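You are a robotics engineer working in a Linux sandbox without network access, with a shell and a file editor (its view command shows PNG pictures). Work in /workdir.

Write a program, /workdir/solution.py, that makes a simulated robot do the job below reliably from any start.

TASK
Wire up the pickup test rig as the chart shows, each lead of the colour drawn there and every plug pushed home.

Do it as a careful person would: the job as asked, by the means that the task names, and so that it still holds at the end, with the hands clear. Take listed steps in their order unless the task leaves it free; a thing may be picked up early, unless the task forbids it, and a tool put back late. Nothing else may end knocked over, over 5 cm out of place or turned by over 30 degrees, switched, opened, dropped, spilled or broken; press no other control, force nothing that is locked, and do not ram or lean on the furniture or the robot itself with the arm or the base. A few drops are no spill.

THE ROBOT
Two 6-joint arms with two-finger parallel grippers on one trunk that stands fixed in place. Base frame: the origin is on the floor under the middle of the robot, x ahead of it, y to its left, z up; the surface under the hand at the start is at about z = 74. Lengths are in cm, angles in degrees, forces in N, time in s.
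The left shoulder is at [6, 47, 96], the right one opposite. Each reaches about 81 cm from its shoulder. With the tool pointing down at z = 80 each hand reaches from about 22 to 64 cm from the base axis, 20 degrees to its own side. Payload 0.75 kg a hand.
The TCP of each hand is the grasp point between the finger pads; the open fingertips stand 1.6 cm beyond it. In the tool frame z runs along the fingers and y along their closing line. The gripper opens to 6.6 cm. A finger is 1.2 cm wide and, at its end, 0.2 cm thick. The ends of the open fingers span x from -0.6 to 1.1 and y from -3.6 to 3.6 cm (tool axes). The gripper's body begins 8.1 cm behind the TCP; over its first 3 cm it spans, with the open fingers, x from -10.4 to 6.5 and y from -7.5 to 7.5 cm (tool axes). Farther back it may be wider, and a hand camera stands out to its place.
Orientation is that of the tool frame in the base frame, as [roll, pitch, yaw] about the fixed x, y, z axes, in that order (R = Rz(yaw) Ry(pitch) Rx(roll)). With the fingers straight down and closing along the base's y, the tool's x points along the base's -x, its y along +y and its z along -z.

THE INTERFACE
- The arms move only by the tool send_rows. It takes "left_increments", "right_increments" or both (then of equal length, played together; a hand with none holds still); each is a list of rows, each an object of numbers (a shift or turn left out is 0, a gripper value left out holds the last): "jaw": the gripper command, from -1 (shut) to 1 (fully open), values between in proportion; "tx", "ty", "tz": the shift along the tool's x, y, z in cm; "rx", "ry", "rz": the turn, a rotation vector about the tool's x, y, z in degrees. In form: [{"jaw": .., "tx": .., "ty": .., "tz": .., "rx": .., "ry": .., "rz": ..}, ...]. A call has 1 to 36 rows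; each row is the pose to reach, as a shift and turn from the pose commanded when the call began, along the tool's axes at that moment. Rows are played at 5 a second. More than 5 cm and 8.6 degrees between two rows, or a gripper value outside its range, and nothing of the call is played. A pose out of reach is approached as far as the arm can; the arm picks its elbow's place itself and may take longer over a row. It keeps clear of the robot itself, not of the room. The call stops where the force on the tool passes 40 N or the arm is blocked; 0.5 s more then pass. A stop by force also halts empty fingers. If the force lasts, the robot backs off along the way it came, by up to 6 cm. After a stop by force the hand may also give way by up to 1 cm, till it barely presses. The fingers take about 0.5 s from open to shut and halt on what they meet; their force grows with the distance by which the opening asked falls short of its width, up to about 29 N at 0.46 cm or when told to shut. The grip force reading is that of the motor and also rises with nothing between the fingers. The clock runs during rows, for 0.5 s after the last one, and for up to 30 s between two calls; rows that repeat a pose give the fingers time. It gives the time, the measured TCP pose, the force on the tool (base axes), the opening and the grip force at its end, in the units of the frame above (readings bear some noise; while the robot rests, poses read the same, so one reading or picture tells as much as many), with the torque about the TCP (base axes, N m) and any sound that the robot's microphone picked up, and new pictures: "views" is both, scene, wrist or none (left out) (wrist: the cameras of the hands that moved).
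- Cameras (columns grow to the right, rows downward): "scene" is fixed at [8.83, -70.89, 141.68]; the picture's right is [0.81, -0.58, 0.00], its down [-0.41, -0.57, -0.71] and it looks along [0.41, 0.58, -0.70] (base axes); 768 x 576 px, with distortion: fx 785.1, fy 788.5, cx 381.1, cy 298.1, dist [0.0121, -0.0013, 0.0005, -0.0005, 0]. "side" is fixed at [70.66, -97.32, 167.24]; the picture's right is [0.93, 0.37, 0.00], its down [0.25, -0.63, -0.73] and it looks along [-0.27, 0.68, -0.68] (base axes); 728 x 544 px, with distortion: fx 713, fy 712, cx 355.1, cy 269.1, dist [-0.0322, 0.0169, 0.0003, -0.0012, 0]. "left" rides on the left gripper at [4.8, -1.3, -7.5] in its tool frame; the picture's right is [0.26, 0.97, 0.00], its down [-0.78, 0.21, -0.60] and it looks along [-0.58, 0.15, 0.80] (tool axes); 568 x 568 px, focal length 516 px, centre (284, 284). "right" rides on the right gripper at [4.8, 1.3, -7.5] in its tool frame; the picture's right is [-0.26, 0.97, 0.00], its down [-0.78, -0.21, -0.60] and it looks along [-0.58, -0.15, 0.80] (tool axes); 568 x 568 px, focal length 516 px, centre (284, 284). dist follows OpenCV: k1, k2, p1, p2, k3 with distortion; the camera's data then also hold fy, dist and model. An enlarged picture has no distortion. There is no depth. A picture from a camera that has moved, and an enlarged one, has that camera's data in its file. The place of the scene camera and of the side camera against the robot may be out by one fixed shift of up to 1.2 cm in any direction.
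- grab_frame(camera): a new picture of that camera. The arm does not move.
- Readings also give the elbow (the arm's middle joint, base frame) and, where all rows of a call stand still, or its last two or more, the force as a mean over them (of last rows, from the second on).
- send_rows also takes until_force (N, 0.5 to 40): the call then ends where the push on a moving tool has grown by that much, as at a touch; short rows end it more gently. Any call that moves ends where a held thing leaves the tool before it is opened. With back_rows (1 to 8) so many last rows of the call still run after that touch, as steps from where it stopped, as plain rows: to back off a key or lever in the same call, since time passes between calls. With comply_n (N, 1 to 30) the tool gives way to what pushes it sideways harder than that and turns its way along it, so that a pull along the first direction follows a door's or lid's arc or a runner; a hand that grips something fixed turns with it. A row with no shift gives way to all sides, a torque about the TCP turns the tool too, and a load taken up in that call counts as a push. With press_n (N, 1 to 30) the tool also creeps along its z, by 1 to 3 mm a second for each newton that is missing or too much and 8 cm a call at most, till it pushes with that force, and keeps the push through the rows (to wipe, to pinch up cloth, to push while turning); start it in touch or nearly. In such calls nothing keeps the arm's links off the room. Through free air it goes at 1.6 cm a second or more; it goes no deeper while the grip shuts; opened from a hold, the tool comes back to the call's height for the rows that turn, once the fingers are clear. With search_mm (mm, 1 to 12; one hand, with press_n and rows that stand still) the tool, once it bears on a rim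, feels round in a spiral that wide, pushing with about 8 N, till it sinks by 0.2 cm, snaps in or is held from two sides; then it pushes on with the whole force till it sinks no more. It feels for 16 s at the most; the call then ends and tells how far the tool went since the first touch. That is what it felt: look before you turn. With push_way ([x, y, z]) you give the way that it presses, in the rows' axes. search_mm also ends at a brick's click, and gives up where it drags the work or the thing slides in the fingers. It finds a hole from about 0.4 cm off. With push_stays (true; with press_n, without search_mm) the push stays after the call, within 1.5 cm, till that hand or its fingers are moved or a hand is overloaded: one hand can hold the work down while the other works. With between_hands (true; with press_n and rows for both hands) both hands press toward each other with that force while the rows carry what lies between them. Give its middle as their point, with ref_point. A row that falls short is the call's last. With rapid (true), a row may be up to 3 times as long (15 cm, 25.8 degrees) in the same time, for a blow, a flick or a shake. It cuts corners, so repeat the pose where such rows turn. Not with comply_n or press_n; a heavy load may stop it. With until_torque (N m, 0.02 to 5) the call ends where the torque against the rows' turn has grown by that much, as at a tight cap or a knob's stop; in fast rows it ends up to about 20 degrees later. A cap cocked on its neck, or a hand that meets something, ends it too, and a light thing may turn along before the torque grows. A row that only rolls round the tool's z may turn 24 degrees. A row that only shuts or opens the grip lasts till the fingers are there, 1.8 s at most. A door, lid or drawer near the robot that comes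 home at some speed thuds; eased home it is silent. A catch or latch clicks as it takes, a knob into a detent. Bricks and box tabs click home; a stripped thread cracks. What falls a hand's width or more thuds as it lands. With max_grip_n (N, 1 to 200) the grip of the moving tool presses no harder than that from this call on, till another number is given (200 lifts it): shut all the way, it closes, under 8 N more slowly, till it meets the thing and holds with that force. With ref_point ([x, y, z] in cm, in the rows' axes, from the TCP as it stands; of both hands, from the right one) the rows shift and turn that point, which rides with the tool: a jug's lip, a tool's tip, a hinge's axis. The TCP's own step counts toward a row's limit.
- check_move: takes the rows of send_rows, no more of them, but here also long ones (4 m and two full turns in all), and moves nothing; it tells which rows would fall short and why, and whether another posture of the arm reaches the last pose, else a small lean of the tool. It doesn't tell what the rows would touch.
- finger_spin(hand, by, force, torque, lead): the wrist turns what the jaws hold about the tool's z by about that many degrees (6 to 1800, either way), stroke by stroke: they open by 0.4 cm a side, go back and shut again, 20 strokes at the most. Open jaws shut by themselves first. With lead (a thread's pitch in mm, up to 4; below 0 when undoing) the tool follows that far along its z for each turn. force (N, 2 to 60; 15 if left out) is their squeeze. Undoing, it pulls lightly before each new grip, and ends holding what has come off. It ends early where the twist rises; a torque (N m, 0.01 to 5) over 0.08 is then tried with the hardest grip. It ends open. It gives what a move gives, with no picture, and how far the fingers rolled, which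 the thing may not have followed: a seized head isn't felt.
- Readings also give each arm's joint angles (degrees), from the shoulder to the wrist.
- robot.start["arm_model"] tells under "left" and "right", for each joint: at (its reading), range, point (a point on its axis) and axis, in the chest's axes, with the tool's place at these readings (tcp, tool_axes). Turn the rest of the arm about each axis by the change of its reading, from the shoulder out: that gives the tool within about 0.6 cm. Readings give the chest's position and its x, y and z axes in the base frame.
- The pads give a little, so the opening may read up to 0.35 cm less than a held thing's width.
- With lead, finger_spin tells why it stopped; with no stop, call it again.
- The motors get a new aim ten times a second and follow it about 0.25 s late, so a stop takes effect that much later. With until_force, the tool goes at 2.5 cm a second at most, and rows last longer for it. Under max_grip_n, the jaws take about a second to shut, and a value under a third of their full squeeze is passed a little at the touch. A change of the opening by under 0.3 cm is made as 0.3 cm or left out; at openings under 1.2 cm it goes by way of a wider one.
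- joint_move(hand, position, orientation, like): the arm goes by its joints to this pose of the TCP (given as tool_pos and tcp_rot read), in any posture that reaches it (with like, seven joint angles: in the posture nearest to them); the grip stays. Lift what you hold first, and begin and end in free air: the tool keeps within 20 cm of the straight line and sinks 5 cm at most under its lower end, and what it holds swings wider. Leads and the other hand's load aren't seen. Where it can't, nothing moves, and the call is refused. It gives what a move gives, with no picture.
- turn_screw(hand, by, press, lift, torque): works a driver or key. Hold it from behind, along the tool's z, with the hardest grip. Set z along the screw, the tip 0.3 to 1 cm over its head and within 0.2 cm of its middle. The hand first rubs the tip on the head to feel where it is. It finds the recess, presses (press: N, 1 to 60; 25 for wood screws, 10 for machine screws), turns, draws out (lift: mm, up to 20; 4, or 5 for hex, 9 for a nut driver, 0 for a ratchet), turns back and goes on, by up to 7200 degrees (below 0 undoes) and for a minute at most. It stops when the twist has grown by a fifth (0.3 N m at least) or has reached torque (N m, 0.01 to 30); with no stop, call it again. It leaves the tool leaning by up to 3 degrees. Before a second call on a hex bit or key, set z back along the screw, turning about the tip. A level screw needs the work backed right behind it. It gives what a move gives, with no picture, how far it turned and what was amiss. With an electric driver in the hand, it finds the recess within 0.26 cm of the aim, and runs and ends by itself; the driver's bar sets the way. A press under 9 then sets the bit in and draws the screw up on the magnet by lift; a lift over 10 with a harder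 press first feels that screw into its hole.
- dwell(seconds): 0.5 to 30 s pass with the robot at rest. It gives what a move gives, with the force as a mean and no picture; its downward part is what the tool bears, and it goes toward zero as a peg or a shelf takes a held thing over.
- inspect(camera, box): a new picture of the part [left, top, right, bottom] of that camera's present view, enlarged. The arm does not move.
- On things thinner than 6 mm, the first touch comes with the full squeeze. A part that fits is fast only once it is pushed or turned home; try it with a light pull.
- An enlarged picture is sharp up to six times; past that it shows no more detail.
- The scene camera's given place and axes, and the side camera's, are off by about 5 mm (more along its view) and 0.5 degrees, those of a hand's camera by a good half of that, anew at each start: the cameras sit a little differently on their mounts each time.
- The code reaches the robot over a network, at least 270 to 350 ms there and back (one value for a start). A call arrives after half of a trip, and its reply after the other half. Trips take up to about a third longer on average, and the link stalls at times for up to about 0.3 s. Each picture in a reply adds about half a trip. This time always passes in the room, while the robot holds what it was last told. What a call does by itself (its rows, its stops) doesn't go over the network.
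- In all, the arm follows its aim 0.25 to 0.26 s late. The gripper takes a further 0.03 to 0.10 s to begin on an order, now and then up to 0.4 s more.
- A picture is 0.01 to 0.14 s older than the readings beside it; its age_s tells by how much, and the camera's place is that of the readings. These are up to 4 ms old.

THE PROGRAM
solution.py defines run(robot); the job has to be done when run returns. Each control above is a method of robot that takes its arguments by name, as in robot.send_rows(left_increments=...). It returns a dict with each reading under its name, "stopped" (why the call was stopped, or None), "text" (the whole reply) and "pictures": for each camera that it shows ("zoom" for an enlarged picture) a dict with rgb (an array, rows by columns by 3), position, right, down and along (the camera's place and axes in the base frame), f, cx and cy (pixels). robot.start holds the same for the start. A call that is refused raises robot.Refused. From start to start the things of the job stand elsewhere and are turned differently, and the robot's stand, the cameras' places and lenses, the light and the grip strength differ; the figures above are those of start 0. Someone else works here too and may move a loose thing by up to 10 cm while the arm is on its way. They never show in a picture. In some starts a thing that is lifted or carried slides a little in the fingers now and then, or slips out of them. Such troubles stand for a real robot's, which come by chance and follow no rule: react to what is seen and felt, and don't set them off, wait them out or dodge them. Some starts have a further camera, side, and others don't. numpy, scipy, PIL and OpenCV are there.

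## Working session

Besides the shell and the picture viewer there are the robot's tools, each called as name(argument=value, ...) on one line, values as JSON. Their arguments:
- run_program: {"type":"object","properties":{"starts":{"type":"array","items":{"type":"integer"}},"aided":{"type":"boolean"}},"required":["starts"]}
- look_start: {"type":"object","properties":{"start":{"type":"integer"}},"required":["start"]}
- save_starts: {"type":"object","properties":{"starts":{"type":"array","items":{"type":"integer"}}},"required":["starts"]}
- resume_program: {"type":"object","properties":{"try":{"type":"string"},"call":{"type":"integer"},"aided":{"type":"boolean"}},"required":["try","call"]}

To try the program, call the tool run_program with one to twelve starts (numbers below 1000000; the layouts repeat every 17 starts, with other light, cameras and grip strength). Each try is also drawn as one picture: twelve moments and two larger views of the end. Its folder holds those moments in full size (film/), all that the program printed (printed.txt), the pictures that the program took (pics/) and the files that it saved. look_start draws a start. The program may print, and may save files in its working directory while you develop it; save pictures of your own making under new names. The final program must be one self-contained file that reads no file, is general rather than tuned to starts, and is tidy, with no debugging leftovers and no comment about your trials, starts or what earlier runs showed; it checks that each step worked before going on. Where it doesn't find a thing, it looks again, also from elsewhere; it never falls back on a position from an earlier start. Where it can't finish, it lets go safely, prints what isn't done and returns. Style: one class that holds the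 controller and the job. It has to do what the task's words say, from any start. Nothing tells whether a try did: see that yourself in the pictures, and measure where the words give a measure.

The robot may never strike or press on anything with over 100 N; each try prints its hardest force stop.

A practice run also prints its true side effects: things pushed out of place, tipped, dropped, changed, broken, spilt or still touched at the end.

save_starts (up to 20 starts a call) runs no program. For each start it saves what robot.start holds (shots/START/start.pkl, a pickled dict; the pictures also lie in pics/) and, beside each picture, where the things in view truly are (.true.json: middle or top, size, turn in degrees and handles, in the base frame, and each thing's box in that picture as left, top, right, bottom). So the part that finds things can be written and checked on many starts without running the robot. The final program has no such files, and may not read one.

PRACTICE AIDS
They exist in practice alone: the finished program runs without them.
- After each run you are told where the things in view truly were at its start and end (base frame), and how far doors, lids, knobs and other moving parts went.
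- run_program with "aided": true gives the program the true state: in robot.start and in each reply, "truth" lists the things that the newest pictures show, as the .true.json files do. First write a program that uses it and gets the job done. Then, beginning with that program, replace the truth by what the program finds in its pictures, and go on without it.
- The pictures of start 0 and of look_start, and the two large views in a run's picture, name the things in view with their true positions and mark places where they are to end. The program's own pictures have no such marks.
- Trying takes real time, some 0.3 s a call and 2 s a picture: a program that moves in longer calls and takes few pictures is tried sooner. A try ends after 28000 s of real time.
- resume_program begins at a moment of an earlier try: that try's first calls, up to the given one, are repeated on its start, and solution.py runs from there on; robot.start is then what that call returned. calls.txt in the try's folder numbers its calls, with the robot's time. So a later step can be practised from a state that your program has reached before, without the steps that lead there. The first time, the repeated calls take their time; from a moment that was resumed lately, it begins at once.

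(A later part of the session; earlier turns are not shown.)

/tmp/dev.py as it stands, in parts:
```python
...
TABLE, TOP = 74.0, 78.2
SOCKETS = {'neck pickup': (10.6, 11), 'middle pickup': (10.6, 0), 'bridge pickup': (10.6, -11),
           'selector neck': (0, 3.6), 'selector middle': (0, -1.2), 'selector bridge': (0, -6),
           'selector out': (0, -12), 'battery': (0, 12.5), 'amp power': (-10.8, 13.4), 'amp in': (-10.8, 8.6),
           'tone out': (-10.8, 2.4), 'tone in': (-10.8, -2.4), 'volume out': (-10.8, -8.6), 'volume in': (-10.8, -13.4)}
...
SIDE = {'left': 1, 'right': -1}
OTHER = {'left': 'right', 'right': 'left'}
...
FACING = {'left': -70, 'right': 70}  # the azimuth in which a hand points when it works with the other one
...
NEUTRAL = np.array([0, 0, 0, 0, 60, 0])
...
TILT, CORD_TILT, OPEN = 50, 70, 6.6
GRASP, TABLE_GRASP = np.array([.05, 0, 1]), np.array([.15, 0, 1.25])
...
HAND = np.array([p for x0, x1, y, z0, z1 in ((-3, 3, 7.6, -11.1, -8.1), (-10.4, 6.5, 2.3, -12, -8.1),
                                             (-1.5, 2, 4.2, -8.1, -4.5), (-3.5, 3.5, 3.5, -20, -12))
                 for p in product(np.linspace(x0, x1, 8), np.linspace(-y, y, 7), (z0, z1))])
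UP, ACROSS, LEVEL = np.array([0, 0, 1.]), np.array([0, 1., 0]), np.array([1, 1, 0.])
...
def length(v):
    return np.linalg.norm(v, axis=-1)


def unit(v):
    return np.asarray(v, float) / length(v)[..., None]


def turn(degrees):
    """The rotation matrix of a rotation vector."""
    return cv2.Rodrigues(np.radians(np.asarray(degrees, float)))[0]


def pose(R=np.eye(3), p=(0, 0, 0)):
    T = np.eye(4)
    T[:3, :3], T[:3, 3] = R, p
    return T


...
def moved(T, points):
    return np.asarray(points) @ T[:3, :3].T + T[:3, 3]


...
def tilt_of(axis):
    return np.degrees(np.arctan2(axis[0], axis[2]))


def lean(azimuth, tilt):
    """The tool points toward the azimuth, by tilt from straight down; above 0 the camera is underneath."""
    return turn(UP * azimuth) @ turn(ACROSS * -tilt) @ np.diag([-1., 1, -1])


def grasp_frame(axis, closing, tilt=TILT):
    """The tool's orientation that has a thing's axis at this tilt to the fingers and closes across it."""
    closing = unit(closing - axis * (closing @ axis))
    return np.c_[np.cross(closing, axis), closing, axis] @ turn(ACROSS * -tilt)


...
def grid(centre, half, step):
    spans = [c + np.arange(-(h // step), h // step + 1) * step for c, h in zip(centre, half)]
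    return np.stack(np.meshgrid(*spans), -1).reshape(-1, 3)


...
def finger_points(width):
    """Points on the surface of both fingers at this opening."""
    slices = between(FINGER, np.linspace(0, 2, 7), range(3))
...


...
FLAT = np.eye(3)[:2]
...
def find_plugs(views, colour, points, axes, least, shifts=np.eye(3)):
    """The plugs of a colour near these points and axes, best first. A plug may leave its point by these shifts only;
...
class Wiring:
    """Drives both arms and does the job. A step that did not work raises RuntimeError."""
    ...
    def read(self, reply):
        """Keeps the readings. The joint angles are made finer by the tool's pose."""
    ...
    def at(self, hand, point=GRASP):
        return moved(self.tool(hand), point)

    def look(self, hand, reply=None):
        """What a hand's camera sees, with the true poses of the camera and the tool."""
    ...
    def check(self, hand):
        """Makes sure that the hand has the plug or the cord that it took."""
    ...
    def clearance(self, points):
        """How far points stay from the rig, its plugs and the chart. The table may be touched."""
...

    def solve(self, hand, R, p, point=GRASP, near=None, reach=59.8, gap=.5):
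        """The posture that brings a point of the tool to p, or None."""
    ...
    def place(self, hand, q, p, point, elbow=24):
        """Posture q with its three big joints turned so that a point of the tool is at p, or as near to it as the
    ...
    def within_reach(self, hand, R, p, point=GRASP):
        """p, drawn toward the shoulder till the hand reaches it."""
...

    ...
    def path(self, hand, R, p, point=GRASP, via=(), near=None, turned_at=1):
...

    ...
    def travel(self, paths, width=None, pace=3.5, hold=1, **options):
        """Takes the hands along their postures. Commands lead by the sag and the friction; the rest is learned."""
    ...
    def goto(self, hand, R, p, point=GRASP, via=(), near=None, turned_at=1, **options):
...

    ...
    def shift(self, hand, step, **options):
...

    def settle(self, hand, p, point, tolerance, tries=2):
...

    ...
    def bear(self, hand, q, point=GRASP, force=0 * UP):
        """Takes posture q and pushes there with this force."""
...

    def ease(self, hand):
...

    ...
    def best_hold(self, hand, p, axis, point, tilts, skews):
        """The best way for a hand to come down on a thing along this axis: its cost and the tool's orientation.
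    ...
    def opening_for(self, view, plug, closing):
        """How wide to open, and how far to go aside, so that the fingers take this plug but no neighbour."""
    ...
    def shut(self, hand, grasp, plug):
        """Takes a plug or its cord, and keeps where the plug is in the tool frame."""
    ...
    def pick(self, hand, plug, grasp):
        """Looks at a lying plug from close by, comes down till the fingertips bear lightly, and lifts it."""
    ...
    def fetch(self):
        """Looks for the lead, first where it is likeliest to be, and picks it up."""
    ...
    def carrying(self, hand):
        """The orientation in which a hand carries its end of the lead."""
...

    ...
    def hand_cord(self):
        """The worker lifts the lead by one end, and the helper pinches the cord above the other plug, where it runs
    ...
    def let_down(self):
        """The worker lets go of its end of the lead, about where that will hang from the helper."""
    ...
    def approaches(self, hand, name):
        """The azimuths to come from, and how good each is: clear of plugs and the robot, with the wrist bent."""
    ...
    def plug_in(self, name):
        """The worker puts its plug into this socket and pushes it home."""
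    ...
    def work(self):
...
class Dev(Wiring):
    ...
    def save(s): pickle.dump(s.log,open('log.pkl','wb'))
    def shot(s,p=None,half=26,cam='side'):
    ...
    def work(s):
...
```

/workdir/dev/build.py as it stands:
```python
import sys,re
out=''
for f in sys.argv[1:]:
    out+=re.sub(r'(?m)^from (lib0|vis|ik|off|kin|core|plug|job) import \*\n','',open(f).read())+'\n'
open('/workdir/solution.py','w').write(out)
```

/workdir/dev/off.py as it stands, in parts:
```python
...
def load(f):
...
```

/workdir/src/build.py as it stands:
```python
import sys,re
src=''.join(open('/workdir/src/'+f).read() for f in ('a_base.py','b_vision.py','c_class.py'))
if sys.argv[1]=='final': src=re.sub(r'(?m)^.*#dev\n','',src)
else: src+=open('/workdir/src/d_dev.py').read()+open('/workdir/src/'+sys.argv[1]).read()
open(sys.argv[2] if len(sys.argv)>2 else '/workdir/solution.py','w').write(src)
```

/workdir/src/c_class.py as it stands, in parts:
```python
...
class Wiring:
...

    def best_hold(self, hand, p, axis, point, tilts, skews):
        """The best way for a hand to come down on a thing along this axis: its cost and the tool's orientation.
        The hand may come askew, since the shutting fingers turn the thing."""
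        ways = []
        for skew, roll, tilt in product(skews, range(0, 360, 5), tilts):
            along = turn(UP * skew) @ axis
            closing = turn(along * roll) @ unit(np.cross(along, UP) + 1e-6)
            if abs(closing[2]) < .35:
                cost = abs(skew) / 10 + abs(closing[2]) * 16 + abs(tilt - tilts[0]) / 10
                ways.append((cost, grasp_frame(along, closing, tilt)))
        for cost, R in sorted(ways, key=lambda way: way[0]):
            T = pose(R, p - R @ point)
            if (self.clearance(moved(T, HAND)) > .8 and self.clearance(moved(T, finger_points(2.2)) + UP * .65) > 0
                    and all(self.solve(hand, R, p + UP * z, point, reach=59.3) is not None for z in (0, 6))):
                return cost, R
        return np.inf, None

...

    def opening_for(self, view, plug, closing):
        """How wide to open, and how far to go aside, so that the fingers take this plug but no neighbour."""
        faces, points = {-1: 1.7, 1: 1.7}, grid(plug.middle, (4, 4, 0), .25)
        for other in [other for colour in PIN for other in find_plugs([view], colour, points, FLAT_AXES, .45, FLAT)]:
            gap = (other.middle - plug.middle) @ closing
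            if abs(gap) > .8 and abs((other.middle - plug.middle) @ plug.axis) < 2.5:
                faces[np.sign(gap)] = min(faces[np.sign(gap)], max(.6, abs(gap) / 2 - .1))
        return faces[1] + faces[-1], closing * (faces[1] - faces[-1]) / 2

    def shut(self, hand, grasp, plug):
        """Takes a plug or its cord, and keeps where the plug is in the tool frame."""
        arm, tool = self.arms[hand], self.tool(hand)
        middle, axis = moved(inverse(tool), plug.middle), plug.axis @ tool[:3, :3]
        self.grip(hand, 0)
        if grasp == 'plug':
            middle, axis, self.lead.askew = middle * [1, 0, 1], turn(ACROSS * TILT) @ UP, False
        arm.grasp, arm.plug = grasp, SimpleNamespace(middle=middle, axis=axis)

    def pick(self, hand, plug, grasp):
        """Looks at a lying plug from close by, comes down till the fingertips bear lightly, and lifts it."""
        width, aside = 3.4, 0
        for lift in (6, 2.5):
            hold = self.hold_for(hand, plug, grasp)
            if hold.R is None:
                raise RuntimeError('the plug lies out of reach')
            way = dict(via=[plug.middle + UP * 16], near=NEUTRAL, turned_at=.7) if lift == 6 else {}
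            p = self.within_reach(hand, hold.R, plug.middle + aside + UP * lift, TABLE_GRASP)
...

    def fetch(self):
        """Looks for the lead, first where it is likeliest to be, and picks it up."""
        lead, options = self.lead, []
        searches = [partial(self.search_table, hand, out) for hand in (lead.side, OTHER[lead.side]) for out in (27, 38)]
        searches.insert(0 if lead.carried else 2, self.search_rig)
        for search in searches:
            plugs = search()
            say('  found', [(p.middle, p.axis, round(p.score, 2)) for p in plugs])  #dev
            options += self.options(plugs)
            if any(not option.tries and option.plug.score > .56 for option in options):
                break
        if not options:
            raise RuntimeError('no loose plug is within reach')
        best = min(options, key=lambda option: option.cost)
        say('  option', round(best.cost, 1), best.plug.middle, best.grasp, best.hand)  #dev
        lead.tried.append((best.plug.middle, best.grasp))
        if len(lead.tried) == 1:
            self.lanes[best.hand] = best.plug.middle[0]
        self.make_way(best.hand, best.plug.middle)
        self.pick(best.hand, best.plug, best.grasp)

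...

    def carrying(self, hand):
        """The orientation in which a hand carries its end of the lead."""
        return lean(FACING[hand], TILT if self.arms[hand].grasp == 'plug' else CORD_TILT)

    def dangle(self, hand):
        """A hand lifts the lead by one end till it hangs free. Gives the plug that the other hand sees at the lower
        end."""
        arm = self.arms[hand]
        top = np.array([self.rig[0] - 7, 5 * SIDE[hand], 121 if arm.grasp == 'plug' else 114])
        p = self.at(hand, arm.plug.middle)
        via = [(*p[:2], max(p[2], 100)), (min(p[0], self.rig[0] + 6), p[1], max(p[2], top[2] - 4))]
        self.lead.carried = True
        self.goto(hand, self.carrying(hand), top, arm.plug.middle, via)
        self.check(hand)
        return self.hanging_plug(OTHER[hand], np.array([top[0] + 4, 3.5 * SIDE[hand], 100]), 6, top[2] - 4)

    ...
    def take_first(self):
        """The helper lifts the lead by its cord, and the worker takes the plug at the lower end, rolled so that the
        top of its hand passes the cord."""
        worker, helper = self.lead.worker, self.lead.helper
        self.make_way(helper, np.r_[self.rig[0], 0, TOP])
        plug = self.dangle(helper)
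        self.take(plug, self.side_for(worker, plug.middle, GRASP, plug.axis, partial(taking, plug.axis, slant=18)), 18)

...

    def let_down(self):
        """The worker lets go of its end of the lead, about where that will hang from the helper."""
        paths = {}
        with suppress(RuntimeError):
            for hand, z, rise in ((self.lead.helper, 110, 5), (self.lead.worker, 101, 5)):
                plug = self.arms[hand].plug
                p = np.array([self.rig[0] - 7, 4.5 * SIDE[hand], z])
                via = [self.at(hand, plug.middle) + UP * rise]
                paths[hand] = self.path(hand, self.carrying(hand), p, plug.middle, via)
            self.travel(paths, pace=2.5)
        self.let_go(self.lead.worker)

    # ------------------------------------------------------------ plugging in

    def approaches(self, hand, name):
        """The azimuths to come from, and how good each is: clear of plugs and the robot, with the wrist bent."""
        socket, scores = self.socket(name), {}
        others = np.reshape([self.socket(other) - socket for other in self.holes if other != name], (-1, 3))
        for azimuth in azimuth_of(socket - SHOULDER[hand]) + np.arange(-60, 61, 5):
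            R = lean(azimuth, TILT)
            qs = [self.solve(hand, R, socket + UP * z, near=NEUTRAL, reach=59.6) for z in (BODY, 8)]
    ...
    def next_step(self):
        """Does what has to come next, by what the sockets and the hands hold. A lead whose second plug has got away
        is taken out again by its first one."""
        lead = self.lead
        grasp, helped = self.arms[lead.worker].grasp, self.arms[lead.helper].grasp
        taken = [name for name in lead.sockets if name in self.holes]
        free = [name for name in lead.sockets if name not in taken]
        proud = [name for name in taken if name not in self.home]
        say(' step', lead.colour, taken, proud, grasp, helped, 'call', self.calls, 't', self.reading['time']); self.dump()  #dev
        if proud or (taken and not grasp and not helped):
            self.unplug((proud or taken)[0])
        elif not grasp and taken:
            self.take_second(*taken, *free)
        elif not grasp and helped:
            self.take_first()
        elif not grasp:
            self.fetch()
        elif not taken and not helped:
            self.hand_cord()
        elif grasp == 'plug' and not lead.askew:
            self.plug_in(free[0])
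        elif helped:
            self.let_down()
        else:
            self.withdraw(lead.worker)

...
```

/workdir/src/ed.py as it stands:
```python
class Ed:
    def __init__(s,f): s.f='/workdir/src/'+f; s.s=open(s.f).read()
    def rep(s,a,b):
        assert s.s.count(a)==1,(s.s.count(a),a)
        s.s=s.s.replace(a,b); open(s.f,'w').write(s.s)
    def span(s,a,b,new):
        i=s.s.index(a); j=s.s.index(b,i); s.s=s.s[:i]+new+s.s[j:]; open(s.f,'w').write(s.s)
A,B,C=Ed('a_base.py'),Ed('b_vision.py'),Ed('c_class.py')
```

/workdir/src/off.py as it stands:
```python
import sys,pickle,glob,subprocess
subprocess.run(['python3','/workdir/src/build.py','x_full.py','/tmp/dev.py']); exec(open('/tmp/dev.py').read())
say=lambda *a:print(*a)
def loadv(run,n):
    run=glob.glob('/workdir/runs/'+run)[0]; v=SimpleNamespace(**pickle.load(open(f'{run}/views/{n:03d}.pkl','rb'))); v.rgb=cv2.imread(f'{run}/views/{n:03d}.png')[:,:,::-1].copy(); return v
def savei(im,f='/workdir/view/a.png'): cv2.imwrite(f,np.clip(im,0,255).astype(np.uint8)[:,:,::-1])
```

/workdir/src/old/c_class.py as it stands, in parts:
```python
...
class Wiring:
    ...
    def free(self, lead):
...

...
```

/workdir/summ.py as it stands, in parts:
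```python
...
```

View /workdir/view/a.png

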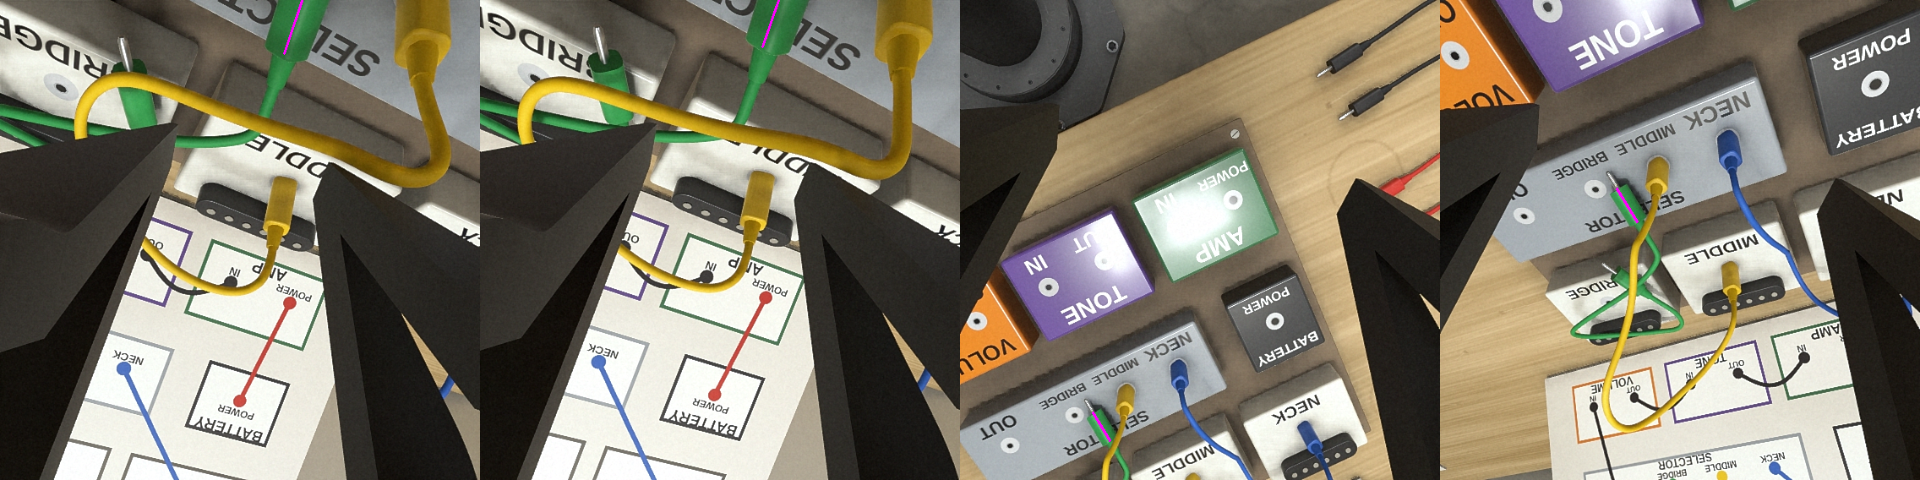

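```bash
cd /workdir; python3 summ.py 036 | grep "\[.* @"| cut -c1-420; python3 summ.py 028 | cut -c1-250 | grep "@"; grep -c "option.*cord" runs/03[67]_start*/say.txt | grep -v ":0"; grep -il "slip\|left the" runs/0[23]*_start*/say.txt | tr '\n' ' '; grep -ih -B3 "left the\|slip" runs/036_start*/say.txt | cut -c1-200 | head -20
```

```text
29: |yel |blu NO ENTRY |gre SHALLOW NO ENTRY NO ENTRY [plug does not go into bridge picku @318] [plug is stuck @343] [right hand does not have the plug @353] [plug is no longer there @375] [plug is no longer there @409] [plug is no longer there @447] [plug is no longer there @489] [plug is no longer there @527] [plug is no longer there @565] [plug is no longer there @603] [plug is no longer there @641] [plug is no lo
33: |yel |blu SHALLOW |gre |bla |bla |bla |red sl sl sl sl [plug does not snap into battery @587] [left hand does not have the plug @598] check 0 [] home 14 1705.2
35: |yel NO ENTRY |blu |gre |bla |bla SHALLOW [plug has turned in the fingers @431] [no plug hangs there @458] [no plug hangs there @470] [no plug hangs there @482] |bla [no plug hangs there @584] [no plug hangs there @596] [no plug hangs there @608] [no plug hangs there @637] [no plug hangs there @649] [no plug hangs there @661] k1.0 |red check 0 [] home 14 2495.5
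36: |yel [right hand does not have the plug @50] [right hand does not have the plug @70] [right hand does not have the plug @89] |blu |gre |bla |bla |bla |red sl sl check 0 [] home 14 1810.1
37: |yel |blu |gre |bla [plug has turned in the fingers @324] k0.6 [cord is caught @360] [left hand does not have the plug @383] |bla |bla |red sl check 0 [] home 14 1864.1
runs/036_start29/say.txt:20
runs/036_start35/say.txt:1
runs/036_start36/say.txt:2
runs/037_start53/say.txt:1
runs/028_start25/say.txt runs/034_start1/say.txt runs/034_start4/say.txt runs/034_start7/say.txt runs/034_start8/say.txt Traceback (most recent call last):
  File "/workdir/summ.py", line 7, in <module>
    elif l.startswith('FAIL') and 'on purpose' not in l: out+=' ['+re.sub(r'^the ','',l[5:].split(' call')[0])[:34]+' @'+re.search(r'call (\d+) \[',l).group(1)+']'
                                                                                                                         ^^^^^^^^^^^^^^^^^^^^^^^^^^^^^^^^^^^
AttributeError: 'NoneType' object has no attribute 'group'
```

```bash
cd /workdir/src; python3 - <<'E'
from ed import *
C.span("    def best_hold(self, hand, p, axis","    def opening_for(",'''    def hold_for(self, hand, plug):
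        """The best way for a hand to come down on a lying plug: its cost and the tool's orientation. The hand may
        come askew, since the shutting fingers turn the plug. A hold that is no good for plugging in costs more."""
        ways = []
        for skew, roll, tilt in product(range(-35, 36, 5), range(0, 360, 5), range(TILT, 131, 20)):
            along = turn(UP * skew) @ plug.axis
            closing = turn(along * roll) @ unit(np.cross(along, UP) + 1e-6)
            if abs(closing[2]) < .4:
                detour = 0 if tilt == TILT and hand == self.lead.worker else 6 + tilt / 30
                ways.append((abs(skew) / 10 + abs(closing[2]) * 16 + detour, grasp_frame(along, closing, tilt)))
        for cost, R in sorted(ways, key=lambda way: way[0]):
            T = pose(R, plug.middle - R @ TABLE_GRASP)
            if (all(self.solve(hand, R, plug.middle + UP * z, TABLE_GRASP, reach=59.3) is not None for z in (0, 6))
                    and self.clearance(moved(T, HAND)) > .8
                    and self.clearance(moved(T, finger_points(2.2)) + UP * .65) > 0):
                return cost, R
        return np.inf, None

''')
C.rep("""        faces, points = {-1: 1.7, 1: 1.7}, grid(plug.middle, (4, 4, 0), .25)
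""","""        faces = dict.fromkeys((-1, 1), 1.7 if self.clearance(plug.middle[None]) > 1.5 else 1.2)
        points = grid(plug.middle, (4, 4, 0), .25)
""")
C.rep("""            middle, axis, self.lead.askew = middle * [1, 0, 1], turn(ACROSS * TILT) @ UP, False
""","""            middle, axis = middle * [1, 0, 1], unit(axis * [1, 0, 1])
            self.lead.askew = abs(tilt_of(axis) - TILT) > 13
""")
C.span("    def pick(self, hand, plug, grasp):","    def fetch(self):",'''    def pick(self, hand, plug):
        """Looks at a lying plug from close by, comes down till the fingertips bear lightly, and lifts it."""
        width, aside, toward_camera = 3.4, 0, unit(self.arms[hand].mounts[0][:3, 3] * [1, 0, 1])
        for lift in (6, 2.5):
            R = self.hold_for(hand, plug)[1]
            if R is None:
                raise RuntimeError('the plug lies out of reach')
            way = dict(via=[plug.middle + UP * 16], near=NEUTRAL, turned_at=.7) if lift == 6 else {}
            p = self.within_reach(hand, R, plug.middle + aside + unit(UP + R @ toward_camera) * lift, TABLE_GRASP)
            view = self.look(hand, self.goto(hand, R, p, TABLE_GRASP, **way, width=width, hold=2, views='wrist'))
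            axes = [turn(UP * angle) @ plug.axis for angle in range(-45, 46, 15)]
            found = find_plugs([view], self.lead.colour, grid(plug.middle, (1.7, 1.7, 0), .2), axes, .4, FLAT)
            say('  pick view', view.n, [(p.middle - plug.middle, round(p.score, 2)) for p in found])  #dev
            if not found:
                raise RuntimeError('the plug is no longer there')
            plug = max(found, key=lambda other: other.score - .2 * length(other.middle - plug.middle))
            if lift == 6:
                width, aside = self.opening_for(view, plug, unit(R[:, 1] * LEVEL))
        aim = plug.middle - plug.axis * .1 + aside
        self.settle(hand, aim + UP, TABLE_GRASP, .1)
        self.settle(hand, aim, TABLE_GRASP, .15, 1)
        self.bear(hand, self.place(hand, self.arms[hand].q, aim - UP * .3, TABLE_GRASP), TABLE_GRASP, -3 * UP)
        self.shut(hand, 'plug', plug)
        self.ease(hand)
        say('  closed', self.arms[hand].width, 'opening', width, 'at', self.at(hand, TABLE_GRASP) - aim, 'tilt', tilt_of(self.arms[hand].plug.axis))  #dev
        self.shift(hand, UP * max(TOP + 9 - aim[2], 3), pace=2.5)
        self.check(hand)

    def options(self, plugs):
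        """The ways to pick the lead up, with their costs. Plugs that lie alone and have not been tried are best."""
        for plug, hand in product(plugs, SIDE):
            crowd = sum(2 * max(0, 2.6 - length(plug.middle - other.middle)) for other in plugs if other is not plug)
            tries = sum(length(plug.middle - p) < 1.2 for p in self.lead.tried)
            cost = self.hold_for(hand, plug)[0] + crowd + 4 * tries - 15 * plug.score
            if cost < np.inf:
                yield SimpleNamespace(cost=cost, tries=tries, hand=hand, plug=plug)

''')
C.rep("best.plug.middle, best.grasp, best.hand)","best.plug.middle, best.hand)")
C.rep("lead.tried.append((best.plug.middle, best.grasp))","lead.tried.append(best.plug.middle)")
C.rep("self.pick(best.hand, best.plug, best.grasp)","self.pick(best.hand, best.plug)")
C.span("    def carrying(self, hand):","        p = self.at(hand, arm.plug.middle)\n        via",'''    def carrying(self, hand):
        """The orientation in which a hand carries its end of the lead."""
        arm = self.arms[hand]
        return lean(FACING[hand], min(tilt_of(arm.plug.axis), 95) if arm.grasp == 'plug' else CORD_TILT)

    def aloft(self, hand):
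        """Where a hand holds its plug so that the other one hangs free above the rig."""
        return np.array([self.rig[0] - 7, 5 * SIDE[hand], 121 if self.arms[hand].grasp == 'plug' else 113])

    def dangle(self, hand):
        """A hand lifts the lead by one end till it hangs free. Gives the plug that the other hand sees at the lower
        end."""
        arm, top = self.arms[hand], self.aloft(hand)
''')
C.rep('''"""The helper lifts the lead by its cord, and the worker takes the plug at the lower end, rolled so that the
        top of its hand passes the cord."""''','''"""The helper lifts the lead by one end, and the worker takes the plug at the other, rolled so that the top
        of its hand passes the cord."""''')
C.span("    def let_down(self):","    # ------------------------------------------------------------ plugging in",'''    def let_down(self, giver):
        """One hand lets go of its end of the lead, near where that will hang from the other."""
        places = {OTHER[giver]: self.aloft(OTHER[giver]) - UP * 3, giver: self.aloft(giver) * LEVEL + UP * 102}
        paths = {}
        with suppress(RuntimeError):
            for hand, p in places.items():
                point = self.arms[hand].plug.middle
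                via = [self.at(hand, point) + (0, 4 * SIDE[hand], 5)]
                paths[hand] = self.path(hand, self.carrying(hand), p, point, via)
            self.travel(paths, pace=2.5)
        self.let_go(giver)

''')
C.rep("""        elif not taken and not helped:
            self.hand_cord()
        elif grasp == 'plug' and not lead.askew:
            self.plug_in(free[0])
        elif helped:
            self.let_down()
""","""        elif helped == 'plug':
            self.let_down(lead.helper)
        elif not taken and not helped:
            self.hand_cord()
        elif not lead.askew:
            self.plug_in(free[0])
        elif helped:
            self.let_down(lead.worker)
""")
C.rep("                self.let_down()\n","                self.let_down(lead.worker)\n")
E
cat > x_yel.py <<'E'
CHART=CHART[:1]
class X(Dev):
    def check_rig(s): s.home=set(SOCKETS)
    def let_go(s,hand):
        if s.lead and s.arms[hand].grasp: s.shot(s.at(hand)-UP*0,22)
        Dev.let_go(s,hand)
    def hold_for(s,hand,plug):
        global TILT
        if s.mode==1 and hand==s.lead.worker: return np.inf,None
        if s.mode>=2:
            if hand!=s.lead.worker: return np.inf,None
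            old,TILT=TILT,(90,130)[s.mode-2]
            try: return Dev.hold_for(s,hand,plug)
            finally: TILT=old
        return Dev.hold_for(s,hand,plug)
def run(robot):
    s=X(robot); n=int(re.search(r'start(\d+)',os.getcwd()).group(1)); s.mode=0
    if n%17 not in (2,): 
        s.mode=n%3+1
        CHART[:]=[[('blue', 'neck pickup', 'selector neck', 'left'),('black', 'tone in', 'volume out', 'right'),('red', 'battery', 'amp power', 'left')][n//3%3]]
        if s.mode==1: CHART[:]=[('yellow', 'middle pickup', 'selector middle', 'left')]; s.approaches=lambda hand,name:(Dev.approaches(s,hand,name) if s.lead else {} )
        if s.mode==1: s.mode=0
    say('mode',s.mode)
    try: s.work(); say('home',len(s.home),s.reading['time'])
    finally: s.save()
E
python3 build.py x_yel.py; python3 - <<'E'
exec(open('/workdir/src/off.py').read())
import time
st=pickle.load(open('/workdir/runs/037_start41/states/0182.pkl','rb')); w=Wiring.__new__(Wiring); w.__dict__.update(st)
for h in SIDE:
    t=time.time(); print(w.hold_for(h,SimpleNamespace(middle=np.array([64.85,-14.14,74.6]),axis=unit([-.22,.98,0])))[0],time.time()-t)
E
```

```text
inf 0.5177891254425049
4.3945078230654495 0.3421177864074707
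```

```bash
cd /workdir/src; wc -l *.py; cat a_base.py
```

```text
   266 a_base.py
   360 b_vision.py
     5 build.py
   949 c_class.py
    57 d_dev.py
     8 ed.py
     6 off.py
    22 t1.py
    23 t2.py
     6 t3.py
     7 t4.py
    15 t5.py
    23 t6.py
    15 t7.py
    18 t8.py
    10 t9.py
     4 x_full.py
    10 x_look.py
    27 x_sab.py
    12 x_tmp.py
    12 x_tone.py
    18 x_unplug.py
    11 x_watch.py
    25 x_yel.py
  1909 total
"""Wires up the pickup test rig with two arms.

For each lead one hand picks up a plug, and the other pinches the cord near the second plug, so that this hangs
ready. The first hand puts its plug in, takes the hanging one and puts that in too. The hand cameras find the things
and check the steps; a hole is found by sight and touch, and a plug is home when it has snapped in.
Lengths are in cm, angles in degrees, forces in N.
"""
import re
from contextlib import suppress
from functools import partial
from itertools import product
from types import SimpleNamespace

import cv2
import numpy as np
from scipy.ndimage import maximum_filter
from scipy.optimize import least_squares
from scipy.spatial.transform import Rotation

# The chart: colour, the two sockets, and the hand on whose side they lie. Far sockets come first.
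CHART = [('yellow', 'middle pickup', 'selector middle', 'left'),
         ('blue', 'neck pickup', 'selector neck', 'left'),
         ('green', 'bridge pickup', 'selector bridge', 'right'),
         ('black', 'tone out', 'amp in', 'left'),
         ('black', 'tone in', 'volume out', 'right'),
         ('black', 'selector out', 'volume in', 'right'),
         ('red', 'battery', 'amp power', 'left')]
PIN = {'yellow': 1.4, 'blue': 1.4, 'green': 1.4, 'black': 1.4, 'red': 1.0}
BODY = 1.3  # half the length of a plug's body

# The rig, from its middle. A box is its x, y, half length, half width and top.
TABLE, TOP = 74.0, 78.2
SOCKETS = {'neck pickup': (10.6, 11), 'middle pickup': (10.6, 0), 'bridge pickup': (10.6, -11),
           'selector neck': (0, 3.6), 'selector middle': (0, -1.2), 'selector bridge': (0, -6),
           'selector out': (0, -12), 'battery': (0, 12.5), 'amp power': (-10.8, 13.4), 'amp in': (-10.8, 8.6),
           'tone out': (-10.8, 2.4), 'tone in': (-10.8, -2.4), 'volume out': (-10.8, -8.6), 'volume in': (-10.8, -13.4)}
BOXES = [(0, 0, 16.5, 17.5, 75.2), (0, -4.4, 3.5, 10.9, TOP), (0, 12.5, 3.5, 3.1, TOP)] + [
    (x, y, length, width, top) for y in (-11, 0, 11)
    for x, length, width, top in ((-10.5, 3.6, 4.7, TOP), (10.8, 3.7, 4.7, TOP), (13.5, .9, 3.6, TOP + 1))]

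# The arms. Joint vectors leave out the third reading, which never moves.
SIDE = {'left': 1, 'right': -1}
OTHER = {'left': 'right', 'right': 'left'}
SHOULDER = {'left': np.array([6, 47, 96.]), 'right': np.array([6, -47, 96.])}
FACING = {'left': -70, 'right': 70}  # the azimuth in which a hand points when it works with the other one
SENSE = {'left': np.array([-1, 1, 1, -1, 1, -1]), 'right': np.ones(6)}
UPPER_ARM, FOREARM, HAND_LENGTH = np.array([5.955, 0, 30]), 30.0, 19.975
LOWEST, HIGHEST = np.array([-171, -100, 6, -171, -101, -171]), np.array([171, 67.5, 174, 171, 122, 171])
NEUTRAL = np.array([0, 0, 0, 0, 60, 0])
STIFFNESS = np.array([1.8, 5.3, 4.6, 1, 1, .5])  # N m for each degree between command and joint
FRICTION = np.array([.1, .68, .42, .2, .22, .25])  # degrees that a moving joint trails its command
SAG = np.array([0, -.14, -.11, -.8, -.3, 0])  # degrees of command for each N m of weight
DOWNWARD = np.array([1, 1, -1, 0, 0, 0])  # the way that the big joints slide in a stroke
LIKELY_ERRORS = np.array([.5, .25, .25, 3, 3, 3,  # of the joints' readings
                          .25, .25, .25, .3, .3, .3,  # of the camera's mount: turn and shift
                          .3, .3, .7, 3, 3, 1])  # of the arm's stand against the rig
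STEEP = (-25, -15, -5, 5, 15)  # tilts of the tool at which its camera looks down

# Pushes on a plug: the force, by how much the hand rocks, and a force to the side.
FIRST_PUSHES = ((6, 0), (9, 0), (9, -3), (9, 3), (11, -3))
BODY_PUSHES = ((12, 0, 0), (15, 0, 0), (17, -2.5, 0), (18, 0, 0), (18, 2.5, 0), (20, -2.5, 0), (20, 0, 2), (20, 0, -2),
               (22, -2.5, 0), (22, 2.5, 0), (24, 0, 0))
SLEEVE_PUSHES = ((5, 0, 0), (10, 0, 0), (15, 0, 0), (18, -2.5, 0), (21, 0, 0), (21, 2.5, 0), (21, 0, 2), (21, 0, -2))
PULLS = (3, 6, 9, 12, 15, 18, 20, 22, 24, 26, 28, 30, 30)

# Places in the tool frame. A plug is held at TILT to the fingers, its pin on the camera's side; a cord at CORD_TILT.
TILT, CORD_TILT, OPEN = 50, 70, 6.6
GRASP, TABLE_GRASP = np.array([.05, 0, 1]), np.array([.15, 0, 1.25])
PINCH, CORNER = np.array([.2, 0, .4]), np.array([.75, 0, 1.55])
FINGER = ((1.65, -.3, .88, .3), (-1.5, -1, 1.55, 1.3), (-5, -1.6, 2.4, 3.5))  # z, span of x, thickness
HAND = np.array([p for x0, x1, y, z0, z1 in ((-3, 3, 7.6, -11.1, -8.1), (-10.4, 6.5, 2.3, -12, -8.1),
                                             (-1.5, 2, 4.2, -8.1, -4.5), (-3.5, 3.5, 3.5, -20, -12))
                 for p in product(np.linspace(x0, x1, 8), np.linspace(-y, y, 7), (z0, z1))])
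UP, ACROSS, LEVEL = np.array([0, 0, 1.]), np.array([0, 1., 0]), np.array([1, 1, 0.])


# ---------------------------------------------------------------- geometry

def length(v):
    return np.linalg.norm(v, axis=-1)


def unit(v):
    return np.asarray(v, float) / length(v)[..., None]


def turn(degrees):
    """The rotation matrix of a rotation vector."""
    return cv2.Rodrigues(np.radians(np.asarray(degrees, float)))[0]


def pose(R=np.eye(3), p=(0, 0, 0)):
    T = np.eye(4)
    T[:3, :3], T[:3, 3] = R, p
    return T


def inverse(T):
    return pose(T[:3, :3].T, -T[:3, :3].T @ T[:3, 3])


def moved(T, points):
    return np.asarray(points) @ T[:3, :3].T + T[:3, 3]


def twist(A, B):
    """The shift and the turn that lead from pose A to pose B."""
    return np.r_[B[:3, 3] - A[:3, 3], Rotation.from_matrix(B[:3, :3] @ A[:3, :3].T).as_rotvec(degrees=True)]


def heading(azimuth):
    return turn(UP * azimuth)[:, 0]


def azimuth_of(d):
    return np.degrees(np.arctan2(d[1], d[0]))


def tilt_of(axis):
    return np.degrees(np.arctan2(axis[0], axis[2]))


def lean(azimuth, tilt):
    """The tool points toward the azimuth, by tilt from straight down; above 0 the camera is underneath."""
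    return turn(UP * azimuth) @ turn(ACROSS * -tilt) @ np.diag([-1., 1, -1])


def grasp_frame(axis, closing, tilt=TILT):
    """The tool's orientation that has a thing's axis at this tilt to the fingers and closes across it."""
    closing = unit(closing - axis * (closing @ axis))
    return np.c_[np.cross(closing, axis), closing, axis] @ turn(ACROSS * -tilt)


def taking(axis, azimuth, slant):
    """The tool's orientation toward the azimuth in which it takes a hanging plug, rolled by at least this slant."""
    across = heading(azimuth + 90)
    aside = axis @ across
    return grasp_frame(unit(axis + across * np.copysign(max(np.radians(slant) - abs(aside), 0), aside)), across)


def upright(axis, azimuth):
    """The tool's orientation toward the azimuth that has this axis of the tool frame point straight down."""
    across = unit(np.cross(UP, axis))
    return lean(azimuth, 90) @ np.array([axis, across, np.cross(axis, across)])


def slant_of(axis):
    return np.degrees(np.arccos(-axis[2]))


def square_to(axis):
    """Two directions at right angles to each other and to the axis."""
    return np.linalg.svd(axis[None])[2][1:]


def grid(centre, half, step):
    spans = [c + np.arange(-(h // step), h // step + 1) * step for c, h in zip(centre, half)]
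    return np.stack(np.meshgrid(*spans), -1).reshape(-1, 3)


def between(points, at, places):
    """Linear interpolation between the rows of points, which stand at these places."""
    return np.array([np.interp(at, places, column) for column in np.transpose(points)]).T


def finger_points(width):
    """Points on the surface of both fingers at this opening."""
    slices = between(FINGER, np.linspace(0, 2, 7), range(3))
    return np.array([(x, side * (width / 2 + y), z) for side in (-1, 1) for z, x0, x1, thick in slices
                     for x in (x0, x1) for y in (-.04, thick)])


# ---------------------------------------------------------------- the arm's model

def links(hand, q):
    """The joints' axes, a point on each, and the tool's pose."""
    frames = [np.eye(3)]
    for angle, axis in zip(q * SENSE[hand], (UP, ACROSS, ACROSS, UP, ACROSS, UP)):
        frames.append(frames[-1] @ turn(axis * angle))
    axes = np.array([R[:, k] for R, k in zip(frames, (2, 1, 1, 2, 1, 2))]) * SENSE[hand][:, None]
    elbow = SHOULDER[hand] + frames[2] @ UPPER_ARM
    wrist = elbow + frames[3][:, 2] * FOREARM
    return axes, np.repeat([SHOULDER[hand], elbow, wrist], 2, 0), pose(frames[6], wrist + frames[6][:, 2] * HAND_LENGTH)


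def forward(hand, q):
    return links(hand, q)[2]


def postures(hand, T):
    """Both postures of the wrist that give this pose, and how far the wrist is from the shoulder."""
    w = T[:3, 3] - HAND_LENGTH * T[:3, 2] - SHOULDER[hand]
    upper, crook = length(UPPER_ARM), np.arctan2(UPPER_ARM[0], UPPER_ARM[2])
    bend = np.arccos(np.clip((w @ w - upper ** 2 - FOREARM ** 2) / (2 * upper * FOREARM), -1, 1))
    rise = np.arctan2(length(w[:2]), w[2]) - np.arctan2(FOREARM * np.sin(bend), upper + FOREARM * np.cos(bend))
    arm = np.degrees([np.arctan2(w[1], w[0]), rise - crook, bend + crook])
    W = (turn(UP * arm[0]) @ turn(ACROSS * (arm[1] + arm[2]))).T @ T[:3, :3]
    wrist = np.degrees([np.arctan2(W[1, 2], W[0, 2]), np.arccos(np.clip(W[2, 2], -1, 1)),
                        np.arctan2(W[2, 1], -W[2, 0])])
    flipped = (wrist * [1, -1, 1] + [0, 180, 0]) % 360 - 180
    return [np.r_[arm, end] * SENSE[hand] for end in (wrist, flipped)], length(w)


def jacobian(hand, q, point=(0, 0, 0)):
    """The shift of a point of the tool, and the tool's turn, for a degree of each joint."""
    axes, pivots, T = links(hand, q)
    return np.r_[np.radians(np.cross(axes, moved(T, point) - pivots)).T, axes.T]


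def sag(hand, q):
    """What the command has to add to a posture for the arm's own weight."""
    axes, pivots, T = links(hand, q)
    shoulder, elbow, wrist = pivots[::2]
    masses = [(.8, shoulder + .7 * (elbow - shoulder), 1), (.35, elbow + .35 * (wrist - elbow), 2),
              (.42, elbow + .83 * (wrist - elbow), 3), (.75, moved(T, [-.7, 0, -.53 * HAND_LENGTH]), 5)]
    torque = sum((np.cross(place - pivots, -UP * 9.81 * kg) * axes).sum(1) * (np.arange(6) <= last)
                 for kg, place, last in masses)
    return SAG * torque / 100


def strain(hand, q, point, force):
    """What the command has to add to a posture for this point of the tool to push with this force."""
    return np.degrees(jacobian(hand, q, point)[:3].T @ force) / 100 / STIFFNESS


def platform_gap(hand, q):
    """How far the hand stays from the robot's own platform."""
    x, _, z = moved(forward(hand, q), HAND).T
    return np.maximum(x - 17.2, z - 83.5).min()


def offset(x):
    return pose(turn(x[:3]), x[3:])


def stand(errors):
    """The small motion that takes an arm's own frame into that of the rig."""
    middle = pose(p=(45, 0, TOP))
    return middle @ offset(errors[12:]) @ inverse(middle)


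def true_camera(hand, view, errors):
    return stand(errors) @ forward(hand, view.q + errors[:6]) @ view.mount @ offset(errors[6:12])


def row(hand, start, q):
    """The row that leads from one joint command to another."""
    step = twist(pose(), inverse(forward(hand, start)) @ forward(hand, q))
    return dict(zip(('tx', 'ty', 'tz', 'rx', 'ry', 'rz'), step.tolist()))


def rows_needed(hand, path, pace):
    """The share of a row that each step of a path takes, at this many cm to a row."""
    poses = [forward(hand, q) for q in path]
    steps = np.array([twist(A, B) for A, B in zip(poses, poses[1:])])
    return np.max([length(steps[:, :3]) / pace, length(steps[:, 3:]) / 7.5, abs(np.diff(path, axis=0)).max(1) / 12], 0)


def paced(paths, pace):
    """The hands' paths, which run in step, cut into rows that begin and end gently."""
    paths = {hand: between(path, np.linspace(0, 1, 61), np.linspace(0, 1, len(path))) for hand, path in paths.items()}
    marks = np.r_[0, np.cumsum(np.max([rows_needed(hand, path, pace) for hand, path in paths.items()], 0) + 1e-6)]
    cuts = np.linspace(0, marks[-1], int(marks[-1]) + 2)[1:]
    if len(cuts) > 2:
        cuts = np.r_[cuts[0] / 2, cuts[:-1], (cuts[-2] + 2 * cuts[-1]) / 3, cuts[-1]]
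    return {hand: between(path, cuts, marks) for hand, path in paths.items()}
```

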